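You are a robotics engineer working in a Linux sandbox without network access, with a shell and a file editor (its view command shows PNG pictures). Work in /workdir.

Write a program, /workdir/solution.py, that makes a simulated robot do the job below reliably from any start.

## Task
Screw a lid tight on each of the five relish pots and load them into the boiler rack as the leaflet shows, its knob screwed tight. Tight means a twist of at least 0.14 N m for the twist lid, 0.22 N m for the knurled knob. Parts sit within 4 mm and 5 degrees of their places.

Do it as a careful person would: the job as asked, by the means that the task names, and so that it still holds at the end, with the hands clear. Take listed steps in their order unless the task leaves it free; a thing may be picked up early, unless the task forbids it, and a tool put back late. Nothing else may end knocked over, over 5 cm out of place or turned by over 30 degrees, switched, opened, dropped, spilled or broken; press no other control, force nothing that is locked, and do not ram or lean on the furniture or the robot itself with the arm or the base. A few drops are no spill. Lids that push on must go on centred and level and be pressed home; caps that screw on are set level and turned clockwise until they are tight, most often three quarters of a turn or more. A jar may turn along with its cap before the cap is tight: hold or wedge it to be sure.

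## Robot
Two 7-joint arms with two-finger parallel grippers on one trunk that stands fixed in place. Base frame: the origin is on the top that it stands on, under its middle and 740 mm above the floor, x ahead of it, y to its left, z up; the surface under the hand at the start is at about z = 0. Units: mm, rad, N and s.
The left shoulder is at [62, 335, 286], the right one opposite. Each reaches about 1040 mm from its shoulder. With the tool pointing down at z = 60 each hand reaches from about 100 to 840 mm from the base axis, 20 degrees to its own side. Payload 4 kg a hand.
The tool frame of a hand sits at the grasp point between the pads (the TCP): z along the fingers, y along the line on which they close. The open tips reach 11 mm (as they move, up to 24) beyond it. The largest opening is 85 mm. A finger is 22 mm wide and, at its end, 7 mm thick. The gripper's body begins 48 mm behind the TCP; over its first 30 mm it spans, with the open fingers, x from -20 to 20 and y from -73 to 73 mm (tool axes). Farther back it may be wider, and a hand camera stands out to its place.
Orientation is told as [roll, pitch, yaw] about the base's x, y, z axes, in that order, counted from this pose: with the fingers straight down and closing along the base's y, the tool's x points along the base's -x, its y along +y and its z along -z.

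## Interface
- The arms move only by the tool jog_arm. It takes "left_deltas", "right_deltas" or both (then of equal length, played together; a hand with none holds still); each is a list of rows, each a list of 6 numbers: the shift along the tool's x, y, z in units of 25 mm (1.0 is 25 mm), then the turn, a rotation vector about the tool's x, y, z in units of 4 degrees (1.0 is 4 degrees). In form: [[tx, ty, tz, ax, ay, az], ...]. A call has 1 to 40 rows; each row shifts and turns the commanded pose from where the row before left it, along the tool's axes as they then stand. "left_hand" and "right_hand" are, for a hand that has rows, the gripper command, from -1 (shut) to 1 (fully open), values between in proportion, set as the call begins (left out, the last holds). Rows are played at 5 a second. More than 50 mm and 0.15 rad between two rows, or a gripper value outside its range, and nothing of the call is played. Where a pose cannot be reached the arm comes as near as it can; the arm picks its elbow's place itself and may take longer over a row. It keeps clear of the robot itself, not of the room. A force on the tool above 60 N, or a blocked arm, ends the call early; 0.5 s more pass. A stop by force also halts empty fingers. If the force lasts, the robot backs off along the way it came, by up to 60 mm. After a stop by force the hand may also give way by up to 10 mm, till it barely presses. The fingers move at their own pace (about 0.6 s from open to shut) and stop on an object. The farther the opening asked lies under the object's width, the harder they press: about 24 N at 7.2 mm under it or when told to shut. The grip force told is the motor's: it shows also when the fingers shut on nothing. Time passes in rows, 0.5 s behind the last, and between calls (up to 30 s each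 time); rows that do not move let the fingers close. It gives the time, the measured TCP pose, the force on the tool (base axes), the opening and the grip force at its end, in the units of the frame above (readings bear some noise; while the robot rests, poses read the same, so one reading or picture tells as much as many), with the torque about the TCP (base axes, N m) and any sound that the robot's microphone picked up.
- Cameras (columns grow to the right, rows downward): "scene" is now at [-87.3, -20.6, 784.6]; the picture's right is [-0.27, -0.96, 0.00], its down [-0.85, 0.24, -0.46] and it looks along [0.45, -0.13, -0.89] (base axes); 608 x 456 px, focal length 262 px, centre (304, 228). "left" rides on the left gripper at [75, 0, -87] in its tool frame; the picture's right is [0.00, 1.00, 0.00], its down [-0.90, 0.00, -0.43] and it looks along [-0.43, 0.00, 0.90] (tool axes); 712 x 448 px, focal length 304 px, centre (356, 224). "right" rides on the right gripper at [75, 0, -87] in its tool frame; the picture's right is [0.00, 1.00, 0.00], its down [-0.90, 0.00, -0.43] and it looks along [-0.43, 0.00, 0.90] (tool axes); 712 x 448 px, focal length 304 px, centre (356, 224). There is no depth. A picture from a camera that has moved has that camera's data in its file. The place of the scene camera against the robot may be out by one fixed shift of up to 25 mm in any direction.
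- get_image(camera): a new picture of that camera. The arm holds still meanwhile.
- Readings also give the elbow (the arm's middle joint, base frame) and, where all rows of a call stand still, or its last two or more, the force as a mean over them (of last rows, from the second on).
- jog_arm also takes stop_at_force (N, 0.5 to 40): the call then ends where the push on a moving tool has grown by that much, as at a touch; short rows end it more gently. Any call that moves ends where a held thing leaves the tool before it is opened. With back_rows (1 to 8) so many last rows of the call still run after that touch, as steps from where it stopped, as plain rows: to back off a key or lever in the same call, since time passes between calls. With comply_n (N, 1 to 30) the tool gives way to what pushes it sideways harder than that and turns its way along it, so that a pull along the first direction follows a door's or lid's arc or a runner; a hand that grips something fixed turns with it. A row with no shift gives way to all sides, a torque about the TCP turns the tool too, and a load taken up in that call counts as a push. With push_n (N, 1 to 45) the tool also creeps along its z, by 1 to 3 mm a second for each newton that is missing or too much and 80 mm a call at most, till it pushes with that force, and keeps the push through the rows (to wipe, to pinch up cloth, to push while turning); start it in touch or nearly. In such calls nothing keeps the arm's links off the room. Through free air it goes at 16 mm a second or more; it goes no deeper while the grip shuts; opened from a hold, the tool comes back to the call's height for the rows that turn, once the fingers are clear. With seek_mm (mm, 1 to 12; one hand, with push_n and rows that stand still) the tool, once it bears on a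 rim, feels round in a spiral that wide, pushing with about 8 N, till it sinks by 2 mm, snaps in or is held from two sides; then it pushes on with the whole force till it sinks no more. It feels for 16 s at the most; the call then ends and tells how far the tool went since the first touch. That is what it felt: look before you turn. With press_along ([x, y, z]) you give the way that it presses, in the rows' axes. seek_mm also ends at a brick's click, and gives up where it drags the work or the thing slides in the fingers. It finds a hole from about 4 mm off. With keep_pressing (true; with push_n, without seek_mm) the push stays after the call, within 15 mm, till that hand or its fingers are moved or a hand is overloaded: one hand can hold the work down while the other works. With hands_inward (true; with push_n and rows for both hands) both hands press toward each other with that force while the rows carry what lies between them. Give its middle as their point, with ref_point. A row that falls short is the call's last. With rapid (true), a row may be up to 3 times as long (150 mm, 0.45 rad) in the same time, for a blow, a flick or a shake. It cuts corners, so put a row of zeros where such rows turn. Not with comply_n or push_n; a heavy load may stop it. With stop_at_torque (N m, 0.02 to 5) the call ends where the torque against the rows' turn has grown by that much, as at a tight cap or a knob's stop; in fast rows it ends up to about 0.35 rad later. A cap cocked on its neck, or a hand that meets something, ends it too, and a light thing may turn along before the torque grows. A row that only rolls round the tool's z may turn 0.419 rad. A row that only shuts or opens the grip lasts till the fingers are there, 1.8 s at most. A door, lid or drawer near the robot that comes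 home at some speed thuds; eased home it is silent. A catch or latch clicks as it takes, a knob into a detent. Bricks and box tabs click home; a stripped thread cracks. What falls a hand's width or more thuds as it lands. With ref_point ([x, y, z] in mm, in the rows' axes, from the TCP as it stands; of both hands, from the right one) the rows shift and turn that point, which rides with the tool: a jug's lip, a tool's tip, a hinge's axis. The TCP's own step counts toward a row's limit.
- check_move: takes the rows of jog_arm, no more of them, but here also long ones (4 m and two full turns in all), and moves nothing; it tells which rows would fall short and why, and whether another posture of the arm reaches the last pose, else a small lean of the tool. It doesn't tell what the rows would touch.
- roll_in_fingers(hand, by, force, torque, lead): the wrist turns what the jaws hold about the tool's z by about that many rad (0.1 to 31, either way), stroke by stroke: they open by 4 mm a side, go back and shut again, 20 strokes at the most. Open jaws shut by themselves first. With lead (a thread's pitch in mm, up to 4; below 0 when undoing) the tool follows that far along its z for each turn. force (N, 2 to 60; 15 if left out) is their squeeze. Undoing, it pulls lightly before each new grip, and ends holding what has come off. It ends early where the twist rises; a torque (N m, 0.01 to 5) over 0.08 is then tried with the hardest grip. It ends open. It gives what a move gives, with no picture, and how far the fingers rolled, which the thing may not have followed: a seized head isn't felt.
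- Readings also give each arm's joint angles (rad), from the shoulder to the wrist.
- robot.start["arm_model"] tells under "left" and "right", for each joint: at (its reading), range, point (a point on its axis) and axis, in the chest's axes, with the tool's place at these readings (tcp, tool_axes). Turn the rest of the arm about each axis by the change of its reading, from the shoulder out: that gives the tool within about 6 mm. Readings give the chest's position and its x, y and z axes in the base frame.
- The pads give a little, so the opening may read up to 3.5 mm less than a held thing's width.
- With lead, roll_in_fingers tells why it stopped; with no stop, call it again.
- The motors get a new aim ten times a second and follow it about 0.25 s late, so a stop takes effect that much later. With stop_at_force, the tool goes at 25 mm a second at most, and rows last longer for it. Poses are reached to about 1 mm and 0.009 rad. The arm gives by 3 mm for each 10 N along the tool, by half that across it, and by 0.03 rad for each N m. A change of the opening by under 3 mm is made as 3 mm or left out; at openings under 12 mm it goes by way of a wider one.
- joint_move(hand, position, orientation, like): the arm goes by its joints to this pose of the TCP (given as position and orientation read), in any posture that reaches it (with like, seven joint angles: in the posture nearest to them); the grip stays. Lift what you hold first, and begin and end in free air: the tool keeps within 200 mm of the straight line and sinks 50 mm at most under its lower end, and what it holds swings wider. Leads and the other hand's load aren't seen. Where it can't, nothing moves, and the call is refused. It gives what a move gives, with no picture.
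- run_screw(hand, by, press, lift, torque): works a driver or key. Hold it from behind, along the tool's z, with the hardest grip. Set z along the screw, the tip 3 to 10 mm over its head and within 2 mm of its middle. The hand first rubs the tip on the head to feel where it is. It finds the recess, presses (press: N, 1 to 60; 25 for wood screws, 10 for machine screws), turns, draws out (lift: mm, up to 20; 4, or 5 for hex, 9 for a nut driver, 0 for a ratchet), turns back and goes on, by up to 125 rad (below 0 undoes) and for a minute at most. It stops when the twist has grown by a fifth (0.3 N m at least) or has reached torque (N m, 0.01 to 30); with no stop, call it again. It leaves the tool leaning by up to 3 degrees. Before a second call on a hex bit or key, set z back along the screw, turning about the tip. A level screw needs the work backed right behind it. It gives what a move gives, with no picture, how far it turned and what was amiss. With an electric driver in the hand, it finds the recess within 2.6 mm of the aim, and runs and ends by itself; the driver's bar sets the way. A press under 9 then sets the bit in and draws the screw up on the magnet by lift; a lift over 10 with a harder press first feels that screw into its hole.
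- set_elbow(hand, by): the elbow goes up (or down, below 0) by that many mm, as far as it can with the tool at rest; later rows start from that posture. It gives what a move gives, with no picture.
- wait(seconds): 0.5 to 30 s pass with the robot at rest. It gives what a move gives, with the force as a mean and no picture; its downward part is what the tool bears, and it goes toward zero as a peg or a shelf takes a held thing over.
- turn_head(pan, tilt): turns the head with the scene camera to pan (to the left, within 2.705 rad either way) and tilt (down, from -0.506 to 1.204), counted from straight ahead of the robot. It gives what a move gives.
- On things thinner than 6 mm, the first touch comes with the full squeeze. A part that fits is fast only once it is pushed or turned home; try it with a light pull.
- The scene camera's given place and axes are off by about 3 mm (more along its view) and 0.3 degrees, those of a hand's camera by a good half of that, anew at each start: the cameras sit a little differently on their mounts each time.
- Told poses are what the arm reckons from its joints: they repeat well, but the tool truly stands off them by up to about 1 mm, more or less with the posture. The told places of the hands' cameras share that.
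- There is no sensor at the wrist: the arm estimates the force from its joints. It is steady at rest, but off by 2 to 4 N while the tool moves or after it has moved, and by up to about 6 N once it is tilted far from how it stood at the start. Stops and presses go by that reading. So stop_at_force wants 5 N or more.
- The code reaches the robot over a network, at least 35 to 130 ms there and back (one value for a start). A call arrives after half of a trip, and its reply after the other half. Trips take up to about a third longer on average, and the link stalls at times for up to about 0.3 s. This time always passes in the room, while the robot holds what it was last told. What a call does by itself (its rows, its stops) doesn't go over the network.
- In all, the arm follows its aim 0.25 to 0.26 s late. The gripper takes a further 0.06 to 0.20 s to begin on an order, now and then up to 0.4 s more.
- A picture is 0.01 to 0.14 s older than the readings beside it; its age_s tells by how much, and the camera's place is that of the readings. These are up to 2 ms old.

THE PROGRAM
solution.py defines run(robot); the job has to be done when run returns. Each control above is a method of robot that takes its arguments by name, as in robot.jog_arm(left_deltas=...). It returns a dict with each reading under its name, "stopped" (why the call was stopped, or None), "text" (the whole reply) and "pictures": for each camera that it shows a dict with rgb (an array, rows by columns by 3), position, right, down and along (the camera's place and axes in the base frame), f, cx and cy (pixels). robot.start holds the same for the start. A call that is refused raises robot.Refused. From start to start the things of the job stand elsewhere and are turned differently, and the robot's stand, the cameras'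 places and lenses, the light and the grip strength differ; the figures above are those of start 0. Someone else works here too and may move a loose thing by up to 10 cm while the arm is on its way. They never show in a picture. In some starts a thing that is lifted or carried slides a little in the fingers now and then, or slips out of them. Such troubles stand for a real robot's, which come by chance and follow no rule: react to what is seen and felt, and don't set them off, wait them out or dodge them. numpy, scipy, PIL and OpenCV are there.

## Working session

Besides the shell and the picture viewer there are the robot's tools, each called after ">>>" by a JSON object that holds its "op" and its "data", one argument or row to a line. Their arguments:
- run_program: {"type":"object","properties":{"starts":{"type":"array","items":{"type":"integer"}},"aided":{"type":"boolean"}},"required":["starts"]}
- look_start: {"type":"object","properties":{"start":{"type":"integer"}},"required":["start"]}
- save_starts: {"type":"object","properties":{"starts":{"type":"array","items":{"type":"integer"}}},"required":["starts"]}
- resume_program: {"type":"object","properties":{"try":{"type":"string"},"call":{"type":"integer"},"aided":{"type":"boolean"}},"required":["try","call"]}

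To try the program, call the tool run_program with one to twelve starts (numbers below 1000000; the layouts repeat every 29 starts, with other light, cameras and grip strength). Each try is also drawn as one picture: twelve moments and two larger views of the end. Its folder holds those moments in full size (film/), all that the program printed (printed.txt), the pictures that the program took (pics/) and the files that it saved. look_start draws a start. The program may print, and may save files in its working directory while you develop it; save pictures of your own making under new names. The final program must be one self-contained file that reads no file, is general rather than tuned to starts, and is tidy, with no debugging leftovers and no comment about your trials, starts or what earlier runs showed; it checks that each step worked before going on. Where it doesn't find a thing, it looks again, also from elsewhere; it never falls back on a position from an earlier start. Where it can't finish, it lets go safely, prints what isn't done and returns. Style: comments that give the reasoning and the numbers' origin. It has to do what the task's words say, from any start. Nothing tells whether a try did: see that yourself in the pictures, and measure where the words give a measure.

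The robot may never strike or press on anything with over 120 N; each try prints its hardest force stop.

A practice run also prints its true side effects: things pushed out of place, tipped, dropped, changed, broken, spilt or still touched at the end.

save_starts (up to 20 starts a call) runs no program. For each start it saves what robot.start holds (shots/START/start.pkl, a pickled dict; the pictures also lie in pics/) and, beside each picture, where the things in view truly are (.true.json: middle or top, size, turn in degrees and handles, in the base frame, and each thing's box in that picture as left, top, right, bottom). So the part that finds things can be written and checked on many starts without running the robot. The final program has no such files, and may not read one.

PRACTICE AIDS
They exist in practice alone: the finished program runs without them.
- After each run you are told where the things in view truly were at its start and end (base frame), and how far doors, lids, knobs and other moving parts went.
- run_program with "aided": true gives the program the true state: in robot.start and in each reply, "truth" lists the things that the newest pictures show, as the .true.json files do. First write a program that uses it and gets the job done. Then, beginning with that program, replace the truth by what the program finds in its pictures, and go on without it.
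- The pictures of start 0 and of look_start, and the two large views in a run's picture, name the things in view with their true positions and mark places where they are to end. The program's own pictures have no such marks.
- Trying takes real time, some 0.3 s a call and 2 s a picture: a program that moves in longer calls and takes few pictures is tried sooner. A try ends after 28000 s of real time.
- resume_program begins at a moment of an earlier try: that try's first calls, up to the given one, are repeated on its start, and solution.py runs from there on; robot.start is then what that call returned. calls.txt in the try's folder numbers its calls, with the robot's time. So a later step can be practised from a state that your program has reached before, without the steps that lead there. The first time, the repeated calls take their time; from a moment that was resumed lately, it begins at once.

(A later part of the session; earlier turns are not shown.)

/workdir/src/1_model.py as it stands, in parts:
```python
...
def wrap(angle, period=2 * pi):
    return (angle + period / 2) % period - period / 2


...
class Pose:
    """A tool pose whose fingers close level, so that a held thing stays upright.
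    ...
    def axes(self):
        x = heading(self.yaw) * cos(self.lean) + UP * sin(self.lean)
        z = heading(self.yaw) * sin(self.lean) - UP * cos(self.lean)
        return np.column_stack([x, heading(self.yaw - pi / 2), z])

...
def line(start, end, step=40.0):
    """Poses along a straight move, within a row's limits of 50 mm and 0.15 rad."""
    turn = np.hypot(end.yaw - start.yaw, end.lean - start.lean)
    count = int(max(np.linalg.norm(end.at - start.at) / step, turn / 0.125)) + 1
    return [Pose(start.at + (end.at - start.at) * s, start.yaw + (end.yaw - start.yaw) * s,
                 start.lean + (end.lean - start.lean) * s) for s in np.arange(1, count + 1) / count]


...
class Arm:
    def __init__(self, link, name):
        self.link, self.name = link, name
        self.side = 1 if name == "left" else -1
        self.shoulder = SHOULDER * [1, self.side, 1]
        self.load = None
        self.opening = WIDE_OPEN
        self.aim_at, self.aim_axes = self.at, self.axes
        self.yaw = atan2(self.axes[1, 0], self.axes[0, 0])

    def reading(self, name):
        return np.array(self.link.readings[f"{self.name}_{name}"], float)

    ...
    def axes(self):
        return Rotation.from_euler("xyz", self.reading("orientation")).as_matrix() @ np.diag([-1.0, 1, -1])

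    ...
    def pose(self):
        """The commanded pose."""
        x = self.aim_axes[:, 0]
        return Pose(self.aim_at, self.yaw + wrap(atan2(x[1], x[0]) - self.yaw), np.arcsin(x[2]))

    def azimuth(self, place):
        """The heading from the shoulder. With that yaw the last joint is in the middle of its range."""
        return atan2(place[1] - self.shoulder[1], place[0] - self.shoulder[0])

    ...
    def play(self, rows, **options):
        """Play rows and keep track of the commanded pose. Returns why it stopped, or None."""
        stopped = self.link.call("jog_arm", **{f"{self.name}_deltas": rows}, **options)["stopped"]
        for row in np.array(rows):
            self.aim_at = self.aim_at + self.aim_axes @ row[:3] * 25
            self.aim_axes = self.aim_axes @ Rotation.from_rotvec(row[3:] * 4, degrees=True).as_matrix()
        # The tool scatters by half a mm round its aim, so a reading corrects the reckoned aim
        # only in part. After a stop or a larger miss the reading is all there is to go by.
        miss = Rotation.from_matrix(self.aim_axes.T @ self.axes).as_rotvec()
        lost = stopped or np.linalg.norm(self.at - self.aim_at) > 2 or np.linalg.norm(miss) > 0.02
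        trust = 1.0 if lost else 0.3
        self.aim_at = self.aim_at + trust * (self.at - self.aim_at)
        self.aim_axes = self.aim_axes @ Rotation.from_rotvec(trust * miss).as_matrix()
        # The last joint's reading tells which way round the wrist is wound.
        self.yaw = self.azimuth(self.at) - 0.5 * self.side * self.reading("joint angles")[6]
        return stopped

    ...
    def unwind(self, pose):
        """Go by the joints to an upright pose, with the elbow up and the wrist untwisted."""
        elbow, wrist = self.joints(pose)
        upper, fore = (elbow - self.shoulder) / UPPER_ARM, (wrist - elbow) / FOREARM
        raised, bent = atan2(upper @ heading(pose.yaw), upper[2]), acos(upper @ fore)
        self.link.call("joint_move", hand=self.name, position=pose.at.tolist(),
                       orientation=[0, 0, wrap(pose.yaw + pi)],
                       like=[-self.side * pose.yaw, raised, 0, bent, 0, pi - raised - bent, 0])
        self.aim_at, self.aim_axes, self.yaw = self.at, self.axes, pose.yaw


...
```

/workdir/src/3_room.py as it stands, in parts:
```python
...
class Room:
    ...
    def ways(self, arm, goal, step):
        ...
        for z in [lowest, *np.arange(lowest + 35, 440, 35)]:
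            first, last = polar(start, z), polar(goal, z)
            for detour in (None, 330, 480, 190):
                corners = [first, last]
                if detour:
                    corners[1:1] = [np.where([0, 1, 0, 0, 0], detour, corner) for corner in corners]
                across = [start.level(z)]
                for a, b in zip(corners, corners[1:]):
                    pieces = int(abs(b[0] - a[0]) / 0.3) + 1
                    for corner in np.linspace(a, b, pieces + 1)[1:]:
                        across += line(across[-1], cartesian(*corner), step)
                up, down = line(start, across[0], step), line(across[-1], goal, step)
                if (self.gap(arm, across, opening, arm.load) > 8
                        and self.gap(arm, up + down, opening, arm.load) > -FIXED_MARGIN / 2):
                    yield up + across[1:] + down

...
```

```bash
cd /workdir && python - <<'EOF'
import re
p='src/1_model.py'; s=open(p).read()
s=s.replace('''    turn = np.hypot(end.yaw - start.yaw, end.lean - start.lean)
    count = int(max(np.linalg.norm(end.at - start.at) / step, turn / 0.125)) + 1
    return [Pose(start.at + (end.at - start.at) * s, start.yaw + (end.yaw - start.yaw) * s,
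                 start.lean + (end.lean - start.lean) * s) for s in np.arange(1, count + 1) / count]
''','''    shift, turn, tilt = end.at - start.at, wrap(end.yaw - start.yaw), end.lean - start.lean
    count = int(max(np.linalg.norm(shift) / step, np.hypot(turn, tilt) / 0.125)) + 1
    return [Pose(start.at + shift * s, start.yaw + turn * s, start.lean + tilt * s)
            for s in np.arange(1, count + 1) / count]
''')
s=s.replace('''        self.yaw = atan2(self.axes[1, 0], self.axes[0, 0])
''','')
s=s.replace('''        """The commanded pose."""
        x = self.aim_axes[:, 0]
        return Pose(self.aim_at, self.yaw + wrap(atan2(x[1], x[0]) - self.yaw), np.arcsin(x[2]))
''','''        """The commanded pose. The last joint's reading tells which way round the wrist is wound."""
        x = self.aim_axes[:, 0]
        roughly = self.azimuth(self.aim_at) - 0.7 * self.side * self.reading("joint angles")[6]
        return Pose(self.aim_at, roughly + wrap(atan2(x[1], x[0]) - roughly), np.arcsin(x[2]))
''')
s=s.replace('''        # The last joint's reading tells which way round the wrist is wound.
        self.yaw = self.azimuth(self.at) - 0.5 * self.side * self.reading("joint angles")[6]
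''','')
s=s.replace("self.aim_at, self.aim_axes, self.yaw = self.at, self.axes, pose.yaw","self.aim_at, self.aim_axes = self.at, self.axes")
open(p,'w').write(s)
p='src/3_room.py'; s=open(p).read()
s=s.replace("pieces = int(abs(b[0] - a[0]) / 0.3) + 1","pieces = int(max(abs(b[0] - a[0]) / 0.3, abs(b[3] - a[3]) / 1.2)) + 1")
open(p,'w').write(s)
EOF
cat > mk.sh <<'EOF'
#!/bin/bash
# mk.sh truth|dev|final
cd /workdir
case $1 in
 truth) cat src/1_model.py src/2_truth.py src/3_room.py src/4_job.py src/9_dev.py > solution.py;;
 dev) cat src/1_model.py src/2_eyes.py src/3_room.py src/4_job.py src/9_dev.py > solution.py;;
 final) cat src/1_model.py src/2_eyes.py src/3_room.py src/4_job.py > solution.py;;
esac
python -c "import solution"
EOF
chmod +x mk.sh; ./mk.sh truth
```

```text
(no output)
```

>>> {"op": "run_program", "data": {
  "starts": [27],
  "aided": true
}}

```text
start 27: the program ran to its end; ended at 200 s after 100 calls; force stops 0; side effects: none; picture: runs/016_start27/film.png
truly, at the start (base frame, mm): boiler rack middle [275.0, -17.0, 52.0], turned -97.0 degrees; ring divider middle [444.0, -432.0, 26.0], turned 129.0 degrees; relish pot middle [382.0, 208.0, 34.0], turned -89.0 degrees; relish pot middle [263.0, 148.0, 34.0], turned -80.0 degrees; relish pot middle [160.0, 308.0, 34.0], turned 108.0 degrees; relish pot middle [294.0, 292.0, 34.0], turned 100.0 degrees; relish pot middle [495.0, 245.0, 34.0], turned -122.0 degrees; clamp disc middle [464.0, 392.0, 9.0], turned 25.0 degrees; twist lid middle [225.0, -339.0, 6.0], turned 179.0 degrees; twist lid middle [149.0, -273.0, 6.0], turned -85.0 degrees; twist lid middle [263.0, -180.0, 6.0], turned -108.0 degrees; twist lid middle [400.0, -199.0, 6.0], turned -76.0 degrees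; twist lid middle [96.0, -73.0, 6.0], turned -108.0 degrees; knurled knob middle [431.0, -108.0, 17.0], turned 166.0 degrees; leaflet middle [638.0, -30.0, 133.0], turned -94.0 degrees
truly, at the end (base frame, mm): boiler rack middle [275.0, -17.0, 52.0], turned -97.0 degrees; ring divider middle [274.0, -11.0, 30.0], turned -173.0 degrees; relish pot middle [220.0, -6.0, 38.0], turned -79.0 degrees; relish pot middle [268.0, 38.0, 38.0], turned -121.0 degrees; relish pot middle [160.0, 308.0, 34.0], turned 108.0 degrees; relish pot middle [294.0, 292.0, 34.0], turned 100.0 degrees; relish pot middle [495.0, 245.0, 34.0], turned -122.0 degrees; clamp disc middle [464.0, 392.0, 9.0], turned 25.0 degrees; twist lid middle [225.0, -339.0, 6.0], turned 179.0 degrees; twist lid middle [149.0, -273.0, 6.0], turned -85.0 degrees; twist lid middle [263.0, -180.0, 6.0], turned -108.0 degrees; twist lid middle [400.0, -199.0, 6.0], turned -76.0 degrees; twist lid middle [96.0, -73.0, 6.0], turned -108.0 degrees; knurled knob middle [431.0, -108.0, 17.0], turned 166.0 degrees
table (np.float64(-40.0), np.float64(-640.0)) (np.float64(840.0), np.float64(590.0)) Leaflet(front=array([542.23385118, -23.30337852,   0.        ]), back=array([ 0.99756405, -0.06975647,  0.        ]))
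pot 3: no clear way for the right arm
pot 3: no clear way for the right arm
pot 3: no clear way for the right arm
pot 3: no clear way for the right arm
pot 3: no clear way for the right arm
Not done: pot 3, pot 4, pot 5, lid 1, lid 2, lid 3, lid 4, lid 5, the clamp disc, the knob
```

```bash
cd /workdir; ls runs/016_start27; cut -c1-260 runs/016_start27/log.txt | sed -n 1,110p
```

```text
calls.txt
film
film.png
log.txt
pics
pics.jsonl
printed.txt
solution.py
===== finding the parts call 0 real 0 cpu 0
1 1.4 l  _run_code/a2/begin/go dz-41 a0  [435.7, 146.7, 399.8] F [0.2, 1.0, 1.8] Tz -0.01 w 85.1 0.1 q [0.1, 0.3, -0.5, 1.3, 0.1, 1.6, 2.6]   
2 3.1 r  _run_code/a2/begin/go dz-79 a0  [423.2, -181.0, 400.2] F [-0.3, -0.1, 1.1] Tz 0.2 w 85.1 0.2 q [-0.2, 0.3, -0.8, 1.3, 0.2, 1.6, 2.6]   
3 11.2 r joint _run_code/a2/begin/unwind dz0 a0  [434.2, -264.1, 399.8] F [-1.1, -0.6, 0.0] Tz 0.26 w 85.1 0.1 q [0.1, 0.2, -0.1, 1.4, 0.0, 1.6, 0.0]   
4 19.4 l joint _run_code/a2/begin/unwind dz0 a0  [434.0, 263.7, 400.6] F [1.5, -1.2, 0.4] Tz 0.05 w 85.1 0.0 q [0.2, 0.2, -0.0, 1.4, 0.0, 1.6, 0.0]   
5 20.9 r turn_ _run_code/a2/begin/from_head dz0 a0 {'pan': -0.6, 'tilt': 1.15} [434.3, -264.0, 399.8] F [-1.1, -0.4, 0.0] Tz 0.26 w 85.1 0.1 q [0.1, 0.2, -0.1, 1.4, 0.0, 1.6, 0.0]   
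6 PIC scene _run_module_as_main/_run_code/a2/begin/from_head/shot
7 23.0 r turn_ _run_code/a2/begin/from_head dz0 a0 {'pan': 0.6, 'tilt': 1.15} [434.3, -264.0, 399.8] F [-1.1, -0.4, 0.0] Tz 0.26 w 85.1 0.0 q [0.1, 0.2, -0.1, 1.4, 0.0, 1.6, 0.0]   
8 PIC scene _run_module_as_main/_run_code/a2/begin/from_head/shot
9 24.7 r turn_ _run_code/a2/begin/from_head dz0 a0 {'pan': 0.0, 'tilt': 1.15} [434.2, -264.0, 399.8] F [-1.1, -0.4, 0.0] Tz 0.26 w 85.1 0.0 q [0.1, 0.2, -0.1, 1.4, 0.0, 1.6, 0.0]   
10 PIC scene _run_module_as_main/_run_code/a2/begin/from_head/shot
11 PIC left _run_module_as_main/_run_code/a2/begin/from_hand/shot
12 27.5 l  _run_code/a2/begin/go dz46 a-0  [611.8, 233.9, 400.1] F [0.8, 2.2, 1.8] Tz -0.32 w 85.1 0.1 q [0.2, 0.2, -0.0, 1.6, -0.0, 0.8, 0.0]   
13 PIC left _run_module_as_main/_run_code/a2/begin/from_hand/shot
14 30.1 l  _run_code/a2/begin/go dz-61 a-0  [434.7, 263.4, 399.9] F [-0.5, 0.5, 1.6] Tz 0.05 w 85.1 0.1 q [0.2, 0.2, -0.0, 1.4, -0.0, 1.6, -0.0]   
15 PIC right _run_module_as_main/_run_code/a2/begin/from_hand/shot
16 32.6 r  _run_code/a2/begin/go dz46 a0  [612.0, -232.6, 400.9] F [-2.3, -0.8, -0.1] Tz 0.14 w 85.1 0.1 q [0.1, 0.2, -0.1, 1.5, 0.0, 0.8, -0.0]   
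17 PIC right _run_module_as_main/_run_code/a2/begin/from_hand/shot
18 35.2 r  _run_code/a2/begin/go dz-60 a0  [433.9, -263.7, 400.6] F [-0.7, -0.2, 1.1] Tz 0.2 w 85.1 0.1 q [0.1, 0.2, -0.1, 1.4, 0.0, 1.6, -0.0]   
>>> table (np.float64(-40.0), np.float64(-640.0)) (np.float64(840.0), np.float64(590.0)) Leaflet(front=array([542.23385118, -23.30337852,   0.        ]), back=array([ 0.99756405, -0.06975647,  0.        ]))
20 38.1 r  begin/true_up/travel/park/take_way dz0 a35  [404.0, -490.8, 400.3] F [0.2, -0.6, 0.4] Tz 0.22 w 85.1 0.0 q [-0.3, 0.1, 0.2, 1.4, -0.0, 1.6, 0.0]   
22 44.2 l  e/a2/begin/true_up/travel/take_way dz225 a128  [275.3, -17.3, 174.5] F [-1.4, -1.0, 2.1] Tz -0.06 w 85.1 0.0 q [0.6, 0.4, -0.5, 1.8, 0.3, 0.9, 1.1]   
23 PIC left run_module_as_main/_run_code/a2/begin/true_up/from_hand/shot
25 50.8 l  e/a2/begin/true_up/travel/take_way dz-0 a-160  [275.0, -17.8, 174.7] F [0.5, -1.2, 0.5] Tz -0.1 w 85.1 0.1 q [1.1, 0.4, 0.1, 1.8, -0.1, 0.9, -1.3]   
26 PIC left run_module_as_main/_run_code/a2/begin/true_up/from_hand/shot
28 56.6 l  begin/true_up/travel/park/take_way dz-225 a-3  [403.2, 490.5, 399.8] F [-0.3, -0.8, 0.3] Tz 0.18 w 85.1 0.1 q [0.1, 0.2, 0.6, 1.4, -0.1, 1.6, 0.1]   
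30 62.2 r  e/a2/begin/true_up/travel/take_way dz225 a-0  [275.2, -16.6, 175.0] F [1.8, -0.6, 1.3] Tz 0.18 w 85.1 0.0 q [0.8, 0.3, -0.2, 1.9, 0.1, 0.9, -1.5]   
31 PIC right run_module_as_main/_run_code/a2/begin/true_up/from_hand/shot
33 68.7 r  e/a2/begin/true_up/travel/take_way dz0 a-160  [275.6, -16.6, 174.6] F [-0.2, 0.7, 0.8] Tz 0.17 w 85.1 0.0 q [0.3, 0.5, -0.9, 1.9, 0.5, 1.0, 0.9]   
34 70.8 r set_e true_up/travel/take_way/lift_elbow dz0 a0 {'by': 300} [275.6, -16.4, 174.8] F [0.8, 0.2, 1.1] Tz 0.17 w 85.1 0.1 q [0.8, 0.4, -0.3, 1.9, 0.1, 0.9, 1.3]  ['right hand out of reach, approached as far as the arm can: row 1'] 
35 PIC right run_module_as_main/_run_code/a2/begin/true_up/from_hand/shot
===== the divider call 35 real 103 cpu 1
37 77.6 r  divider/fetch/pick/travel/take_way dz-12 a151  [437.5, -437.1, 187.7] F [0.3, -0.4, 0.7] Tz 0.24 w 85.1 0.0 q [0.1, 0.4, 0.5, 1.9, -0.2, 1.0, 0.2]   
38 PIC right e_as_main/_run_code/a2/set_divider/fetch/pick/from_hand/shot
39 79.0 r  _code/a2/set_divider/fetch/pick/go dz0 a-0  [439.4, -436.0, 187.7] F [0.0, -0.4, 0.1] Tz 0.3 w 85.1 0.0 q [0.1, 0.4, 0.5, 1.9, -0.2, 1.0, 0.2]   
40 81.0 r  ode/a2/set_divider/fetch/pick/grip dz0 a0 {'right_hand': -0.06} [439.4, -436.0, 187.7] F [0.1, -0.4, 0.2] Tz 0.3 w 39.6 0.0 q [0.1, 0.4, 0.5, 1.9, -0.2, 1.0, 0.2]   
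41 82.9 r  _code/a2/set_divider/fetch/pick/go dz98 a-0  [438.9, -435.9, 89.8] F [-0.5, -1.0, 0.4] Tz 0.29 w 39.6 0.0 q [0.0, 0.5, 0.4, 2.0, -0.3, 0.7, 0.3]   V(444,-432,0 y129 t0)
42 PIC right e_as_main/_run_code/a2/set_divider/fetch/pick/from_hand/shot
43 87.1 r  ode/a2/set_divider/fetch/pick/feel dz33 a-0 {'stop_at_force': 7} [438.9, -435.8, 57.4] F [-1.0, -1.4, -0.3] Tz 0.24 w 39.6 0.1 q [-0.0, 0.6, 0.4, 2.0, -0.4, 0.6, 0.4]   V(444,-432,0 y129 t0)
44 89.1 r  ode/a2/set_divider/fetch/pick/grip dz0 a0 {'right_hand': -1.0} [439.1, -435.7, 57.6] F [-0.7, -0.2, 1.2] Tz 0.16 w 24.9 41.2 q [-0.0, 0.6, 0.4, 2.0, -0.4, 0.6, 0.4]   V(444,-432,0 y129 t0)
45 90.9 r  _code/a2/set_divider/fetch/pick/go dz-40 a0  [439.0, -435.8, 96.7] F [0.5, 0.5, -2.6] Tz 0.16 w 24.9 41.7 q [0.0, 0.5, 0.4, 2.0, -0.3, 0.7, 0.3]   V(444,-432,39 y129 t0)
47 97.1 r  /set_divider/bring/travel/take_way dz-93 a-62  [274.3, -17.5, 190.2] F [0.4, -0.6, -1.2] Tz 0.11 w 24.9 41.6 q [1.0, 0.3, 0.1, 1.9, -0.0, 0.9, -0.1]   
48 PIC right ain/_run_code/a2/set_divider/bring/check_hold/from_hand/shot
>>> LOAD divider [ 0.5 -0.7 -0.6] tilt 0 ang -0.0
49 98.5 r  _run_code/a2/set_divider/insert/go dz-0 a0  [274.3, -17.5, 190.2] F [0.5, -0.6, -1.2] Tz 0.12 w 24.9 41.6 q [1.0, 0.3, 0.1, 1.9, -0.0, 0.9, -0.1]   
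50 100.0 r  _run_code/a2/set_divider/insert/go dz33 a0  [274.8, -17.0, 157.8] F [-0.2, -1.6, -0.8] Tz 0.31 w 24.4 41.8 q [1.0, 0.4, 0.1, 2.0, -0.0, 0.8, -0.1]   
51 108.5 r  un_code/a2/set_divider/insert/feel dz99 a0 {'stop_at_force': 7} [274.9, -16.7, 61.4] F [1.1, -0.5, 4.8] Tz 0.31 w 24.4 40.8 q [1.0, 0.6, 0.0, 2.1, -0.0, 0.5, -0.1]   R(275,-17,0 y-97 t0) V(274,-11,4 y-173 t0)
52 110.9 r  e/a2/set_divider/leave/let_go/grip dz0 a0 {'right_hand': -0.06} [274.9, -16.7, 61.3] F [1.4, 0.3, 1.7] Tz 0.17 w 39.6 0.0 q [1.0, 0.6, 0.0, 2.1, -0.0, 0.5, -0.1]   R(275,-17,0 y-97 t0) V(274,-11,4 y-173 t0)
53 113.0 r  _run_code/a2/set_divider/leave/go dz-124 a0  [274.7, -17.1, 184.3] F [1.7, -0.6, 1.0] Tz 0.2 w 39.6 0.1 q [1.0, 0.3, 0.0, 1.9, -0.0, 0.9, -0.1]   
54 PIC right module_as_main/_run_code/a2/set_divider/leave/from_hand/shot
===== pot 1 call 54 real 187 cpu 1
56 118.8 r  ot/fetch/pick/travel/park/take_way dz-215 a71  [404.6, -490.9, 399.0] F [-0.8, -0.6, 0.7] Tz 0.03 w 39.6 0.1 q [0.1, 0.2, 0.7, 1.4, -0.1, 1.6, 0.1]   
58 123.8 l  set_pot/fetch/pick/travel/take_way dz217 a67  [263.2, 147.9, 182.6] F [-1.3, -2.6, 1.4] Tz 0.16 w 85.1 0.0 q [0.7, 0.1, -0.1, 2.2, 0.0, 0.8, -0.0]   
59 PIC left odule_as_main/_run_code/a2/set_pot/fetch/pick/from_hand/shot
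60 125.3 l  _run_code/a2/set_pot/fetch/pick/go dz0 a0  [263.4, 147.8, 182.7] F [-1.2, -2.6, 1.6] Tz 0.17 w 85.1 0.0 q [0.7, 0.1, -0.1, 2.2, 0.0, 0.8, -0.0]   
61 126.9 l  un_code/a2/set_pot/fetch/pick/grip dz0 a0 {'left_hand': 0.65} [263.4, 147.8, 182.6] F [-1.4, -2.8, 1.4] Tz 0.16 w 70.4 0.0 q [0.7, 0.1, -0.1, 2.2, 0.0, 0.8, -0.0]   
62 128.6 l  _run_code/a2/set_pot/fetch/pick/go dz81 a0  [263.2, 147.7, 101.3] F [-0.8, -0.1, 2.0] Tz 0.08 w 70.4 0.1 q [0.7, 0.3, -0.0, 2.3, 0.0, 0.5, 0.0]   P(263,148,0 y-80 t0)
63 129.8 l  _run_code/a2/set_pot/fetch/pick/go dz-0 a-0  [263.4, 147.6, 101.5] F [-0.8, -0.1, 1.8] Tz 0.07 w 70.4 0.1 q [0.7, 0.3, -0.0, 2.3, 0.0, 0.5, 0.0]   P(263,148,0 y-80 t0)
64 PIC left odule_as_main/_run_code/a2/set_pot/fetch/pick/from_hand/shot
65 135.6 l  un_code/a2/set_pot/fetch/pick/feel dz49 a-0 {'stop_at_force': 7} [263.3, 147.8, 52.1] F [0.5, -1.5, 1.6] Tz 0.2 w 70.4 0.1 q [0.7, 0.5, -0.0, 2.4, 0.0, 0.3, -0.0]   P(263,148,0 y-80 t0)
66 137.4 l  un_code/a2/set_pot/fetch/pick/grip dz0 a0 {'left_hand': -1.0} [263.2, 147.8, 52.2] F [0.0, -2.2, 0.8] Tz 0.2 w 53.7 41.8 q [0.7, 0.5, -0.0, 2.4, 0.0, 0.3, 0.0]   P(263,148,0 y-80 t0)
67 139.4 l  _run_code/a2/set_pot/fetch/pick/go dz-40 a-0  [262.9, 147.8, 92.7] F [-0.1, -1.4, -0.9] Tz -0.17 w 53.7 41.3 q [0.7, 0.3, -0.0, 2.4, 0.0, 0.5, -0.0]   P(262,148,40 y-80 t0)
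69 142.9 l  e/a2/set_pot/bring/travel/take_way dz-97 a41  [268.1, 38.4, 189.8] F [-1.2, 0.0, 0.5] Tz 0.06 w 53.7 41.3 q [0.8, 0.3, -0.2, 2.0, 0.1, 0.9, 0.4]   
70 PIC left as_main/_run_code/a2/set_pot/bring/check_hold/from_hand/shot
>>> LOAD pot [-0.   0.9 -0.6] tilt 1 ang 0.0
71 144.3 l  _run_code/a2/set_pot/insert/go dz0 a0  [268.2, 39.1, 189.6] F [0.2, -1.8, -0.2] Tz 0.1 w 53.7 41.8 q [0.8, 0.3, -0.2, 2.0, 0.1, 0.9, 0.4]   
72 146.1 l  _run_code/a2/set_pot/insert/go dz98 a-0  [268.0, 38.5, 92.1] F [-0.4, 0.0, 0.9] Tz 0.11 w 53.7 41.9 q [0.8, 0.5, -0.1, 2.1, 0.1, 0.6, 0.4]   P(268,39,40 y-121 t0)
73 150.8 l  _run_code/a2/set_pot/insert/feel dz39 a-0 {'stop_at_force': 7} [268.1, 37.9, 56.2] F [-0.8, 0.6, 5.4] Tz 0.21 w 53.7 41.7 q [0.9, 0.5, -0.1, 2.1, 0.1, 0.5, 0.4]   P(268,38,4 y-121 t0)
74 152.8 l  _code/a2/set_pot/leave/let_go/grip dz0 a0 {'left_hand': 0.44} [268.1, 37.9, 56.3] F [1.0, -0.5, 0.6] Tz 0.21 w 60.7 0.0 q [0.9, 0.5, -0.1, 2.1, 0.1, 0.5, 0.4]   P(268,38,4 y-121 t0)
75 154.8 l  _run_code/a2/set_pot/leave/go dz-129 a-0  [268.4, 38.6, 183.0] F [-0.5, -2.1, 0.7] Tz -0.03 w 60.7 0.1 q [0.8, 0.3, -0.2, 2.0, 0.1, 0.9, 0.4]   
76 PIC left run_module_as_main/_run_code/a2/set_pot/leave/from_hand/shot
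===== pot 2 call 76 real 267 cpu 2
77 156.8 l  un_code/a2/set_pot/fetch/pick/grip dz0 a0 {'left_hand': 1.0} [268.4, 38.6, 182.7] F [-0.6, -1.9, 0.8] Tz -0.03 w 85.1 0.1 q [0.8, 0.3, -0.2, 2.0, 0.1, 0.9, 0.4]   
79 160.4 l  set_pot/fetch/pick/travel/take_way dz-0 a-62  [381.3, 208.1, 183.2] F [-1.7, -1.8, 0.6] Tz 0.26 w 85.1 0.1 q [0.5, 0.2, 0.2, 2.0, -0.0, 0.9, 0.1]   
80 PIC left odule_as_main/_run_code/a2/set_pot/fetch/pick/from_hand/shot
81 161.8 l  _run_code/a2/set_pot/fetch/pick/go dz-0 a0  [381.3, 208.1, 183.2] F [-1.5, -1.9, 0.7] Tz 0.25 w 85.1 0.1 q [0.5, 0.2, 0.2, 2.0, -0.0, 0.9, 0.1]   
82 163.6 l  un_code/a2/set_pot/fetch/pick/grip dz0 a0 {'left_hand': 0.65} [381.2, 208.1, 183.2] F [-1.6, -1.8, 0.6] Tz 0.26 w 70.4 0.1 q [0.5, 0.2, 0.2, 2.0, -0.0, 0.9, 0.1]   
83 165.3 l  _run_code/a2/set_pot/fetch/pick/go dz81 a0  [381.6, 208.0, 102.1] F [1.3, -1.3, 1.6] Tz 0.09 w 70.4 0.1 q [0.5, 0.4, 0.2, 2.1, -0.1, 0.6, 0.1]   P(382,208,0 y-89 t0)
84 PIC left odule_as_main/_run_code/a2/set_pot/fetch/pick/from_hand/shot
85 171.0 l  un_code/a2/set_pot/fetch/pick/feel dz49 a0 {'stop_at_force': 7} [381.6, 208.0, 52.0] F [0.9, -0.6, 3.2] Tz 0.07 w 70.4 0.1 q [0.4, 0.5, 0.1, 2.2, -0.1, 0.4, 0.2]   P(382,208,0 y-89 t0)
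86 172.9 l  un_code/a2/set_pot/fetch/pick/grip dz0 a0 {'left_hand': -1.0} [382.1, 207.9, 52.0] F [1.3, -0.2, 3.7] Tz 0.02 w 53.9 41.3 q [0.4, 0.5, 0.1, 2.2, -0.1, 0.4, 0.2]   P(382,208,0 y-89 t0)
87 175.0 l  _run_code/a2/set_pot/fetch/pick/go dz-41 a0  [381.9, 208.1, 92.7] F [0.1, 0.2, -0.4] Tz 0.04 w 53.9 41.6 q [0.5, 0.4, 0.2, 2.1, -0.1, 0.6, 0.1]   P(382,208,41 y-89 t0)
89 179.6 l  e/a2/set_pot/bring/travel/take_way dz-97 a-10  [219.9, -6.4, 189.5] F [0.0, -1.6, -1.2] Tz 0.04 w 53.9 41.3 q [1.1, 0.3, -0.0, 1.9, 0.0, 0.9, -0.9]   
90 PIC left as_main/_run_code/a2/set_pot/bring/check_hold/from_hand/shot
>>> LOAD pot [ 0.2 -0.7  0.5] tilt 0 ang 0.3
91 181.0 l  _run_code/a2/set_pot/insert/go dz0 a-0  [219.9, -6.4, 189.5] F [0.2, -1.5, -1.2] Tz 0.04 w 53.9 41.2 q [1.1, 0.3, -0.0, 1.9, 0.0, 0.9, -0.9]   
92 182.8 l  _run_code/a2/set_pot/insert/go dz98 a-0  [219.8, -6.2, 91.6] F [-0.6, 0.1, 0.4] Tz -0.1 w 53.9 41.1 q [1.1, 0.5, 0.0, 2.1, -0.0, 0.6, -0.9]   P(220,-6,39 y-79 t0)
93 187.8 l  _run_code/a2/set_pot/insert/feel dz39 a-0 {'stop_at_force': 7} [220.1, -6.5, 56.0] F [0.3, -0.5, -0.3] Tz -0.1 w 53.9 41.5 q [1.1, 0.6, 0.0, 2.1, -0.0, 0.5, -0.9] STOP stopped in row 20 (left hand): the force on the tool changed by as much as was a
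94 189.4 l  _code/a2/set_pot/leave/let_go/grip dz0 a0 {'left_hand': 0.44} [220.1, -6.5, 56.0] F [-0.2, -0.4, 2.1] Tz -0.13 w 61.2 0.0 q [1.1, 0.6, 0.0, 2.1, -0.0, 0.5, -0.9]   P(220,-6,4 y-79 t0)
95 191.4 l  _run_code/a2/set_pot/leave/go dz-129 a-0  [219.9, -6.4, 185.2] F [0.4, -0.5, 0.4] Tz 0.06 w 61.2 0.1 q [1.1, 0.3, 0.0, 1.9, -0.0, 0.9, -0.9]   
96 PIC left run_module_as_main/_run_code/a2/set_pot/leave/from_hand/shot
===== pot 3 call 96 real 339 cpu 2
97 193.5 r  un_code/a2/set_pot/fetch/pick/grip dz0 a0 {'right_hand': 1.0} [404.6, -490.9, 399.0] F [-0.7, -0.8, 0.5] Tz 0.03 w 85.1 0.2 q [0.1, 0.2, 0.7, 1.4, -0.1, 1.6, 0.1]   
99 199.7 l  ot/fetch/pick/travel/park/take_way dz-215 a-36  [402.2, 491.9, 398.2] F [-1.2, -0.9, 2.4] Tz -0.04 w 61.2 0.1 q [0.1, 0.2, 0.7, 1.4, -0.1, 1.6, 0.1]   
>>> pot 3: no clear way for the right arm
>>> pot 3: no clear way for the right arm
>>> pot 3: no clear way for the right arm
>>> pot 3: no clear way for the right arm
>>> pot 3: no clear way for the right arm
>>> Not done: pot 3, pot 4, pot 5, lid 1, lid 2, lid 3, lid 4, lid 5, the clamp disc, the knob
===== end call 99 real 354 cpu 2
END R(275,-17,0 y-97 t0) V(274,-11,4 y-173 t0) P(220,-6,4 y-79 t0) P(268,38,4 y-121 t0) P(160,308,0 y108 t0) P(294,292,0 y100 t0) P(495,245,0 y-122 t0) D(464,392,0 y25 t0) L(225,-339,0 y179 t0) L(149,-273,0 y-85 t0) L(263,-180,0 y-108 t0) L(400,-199,0 y-76 t0)
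```

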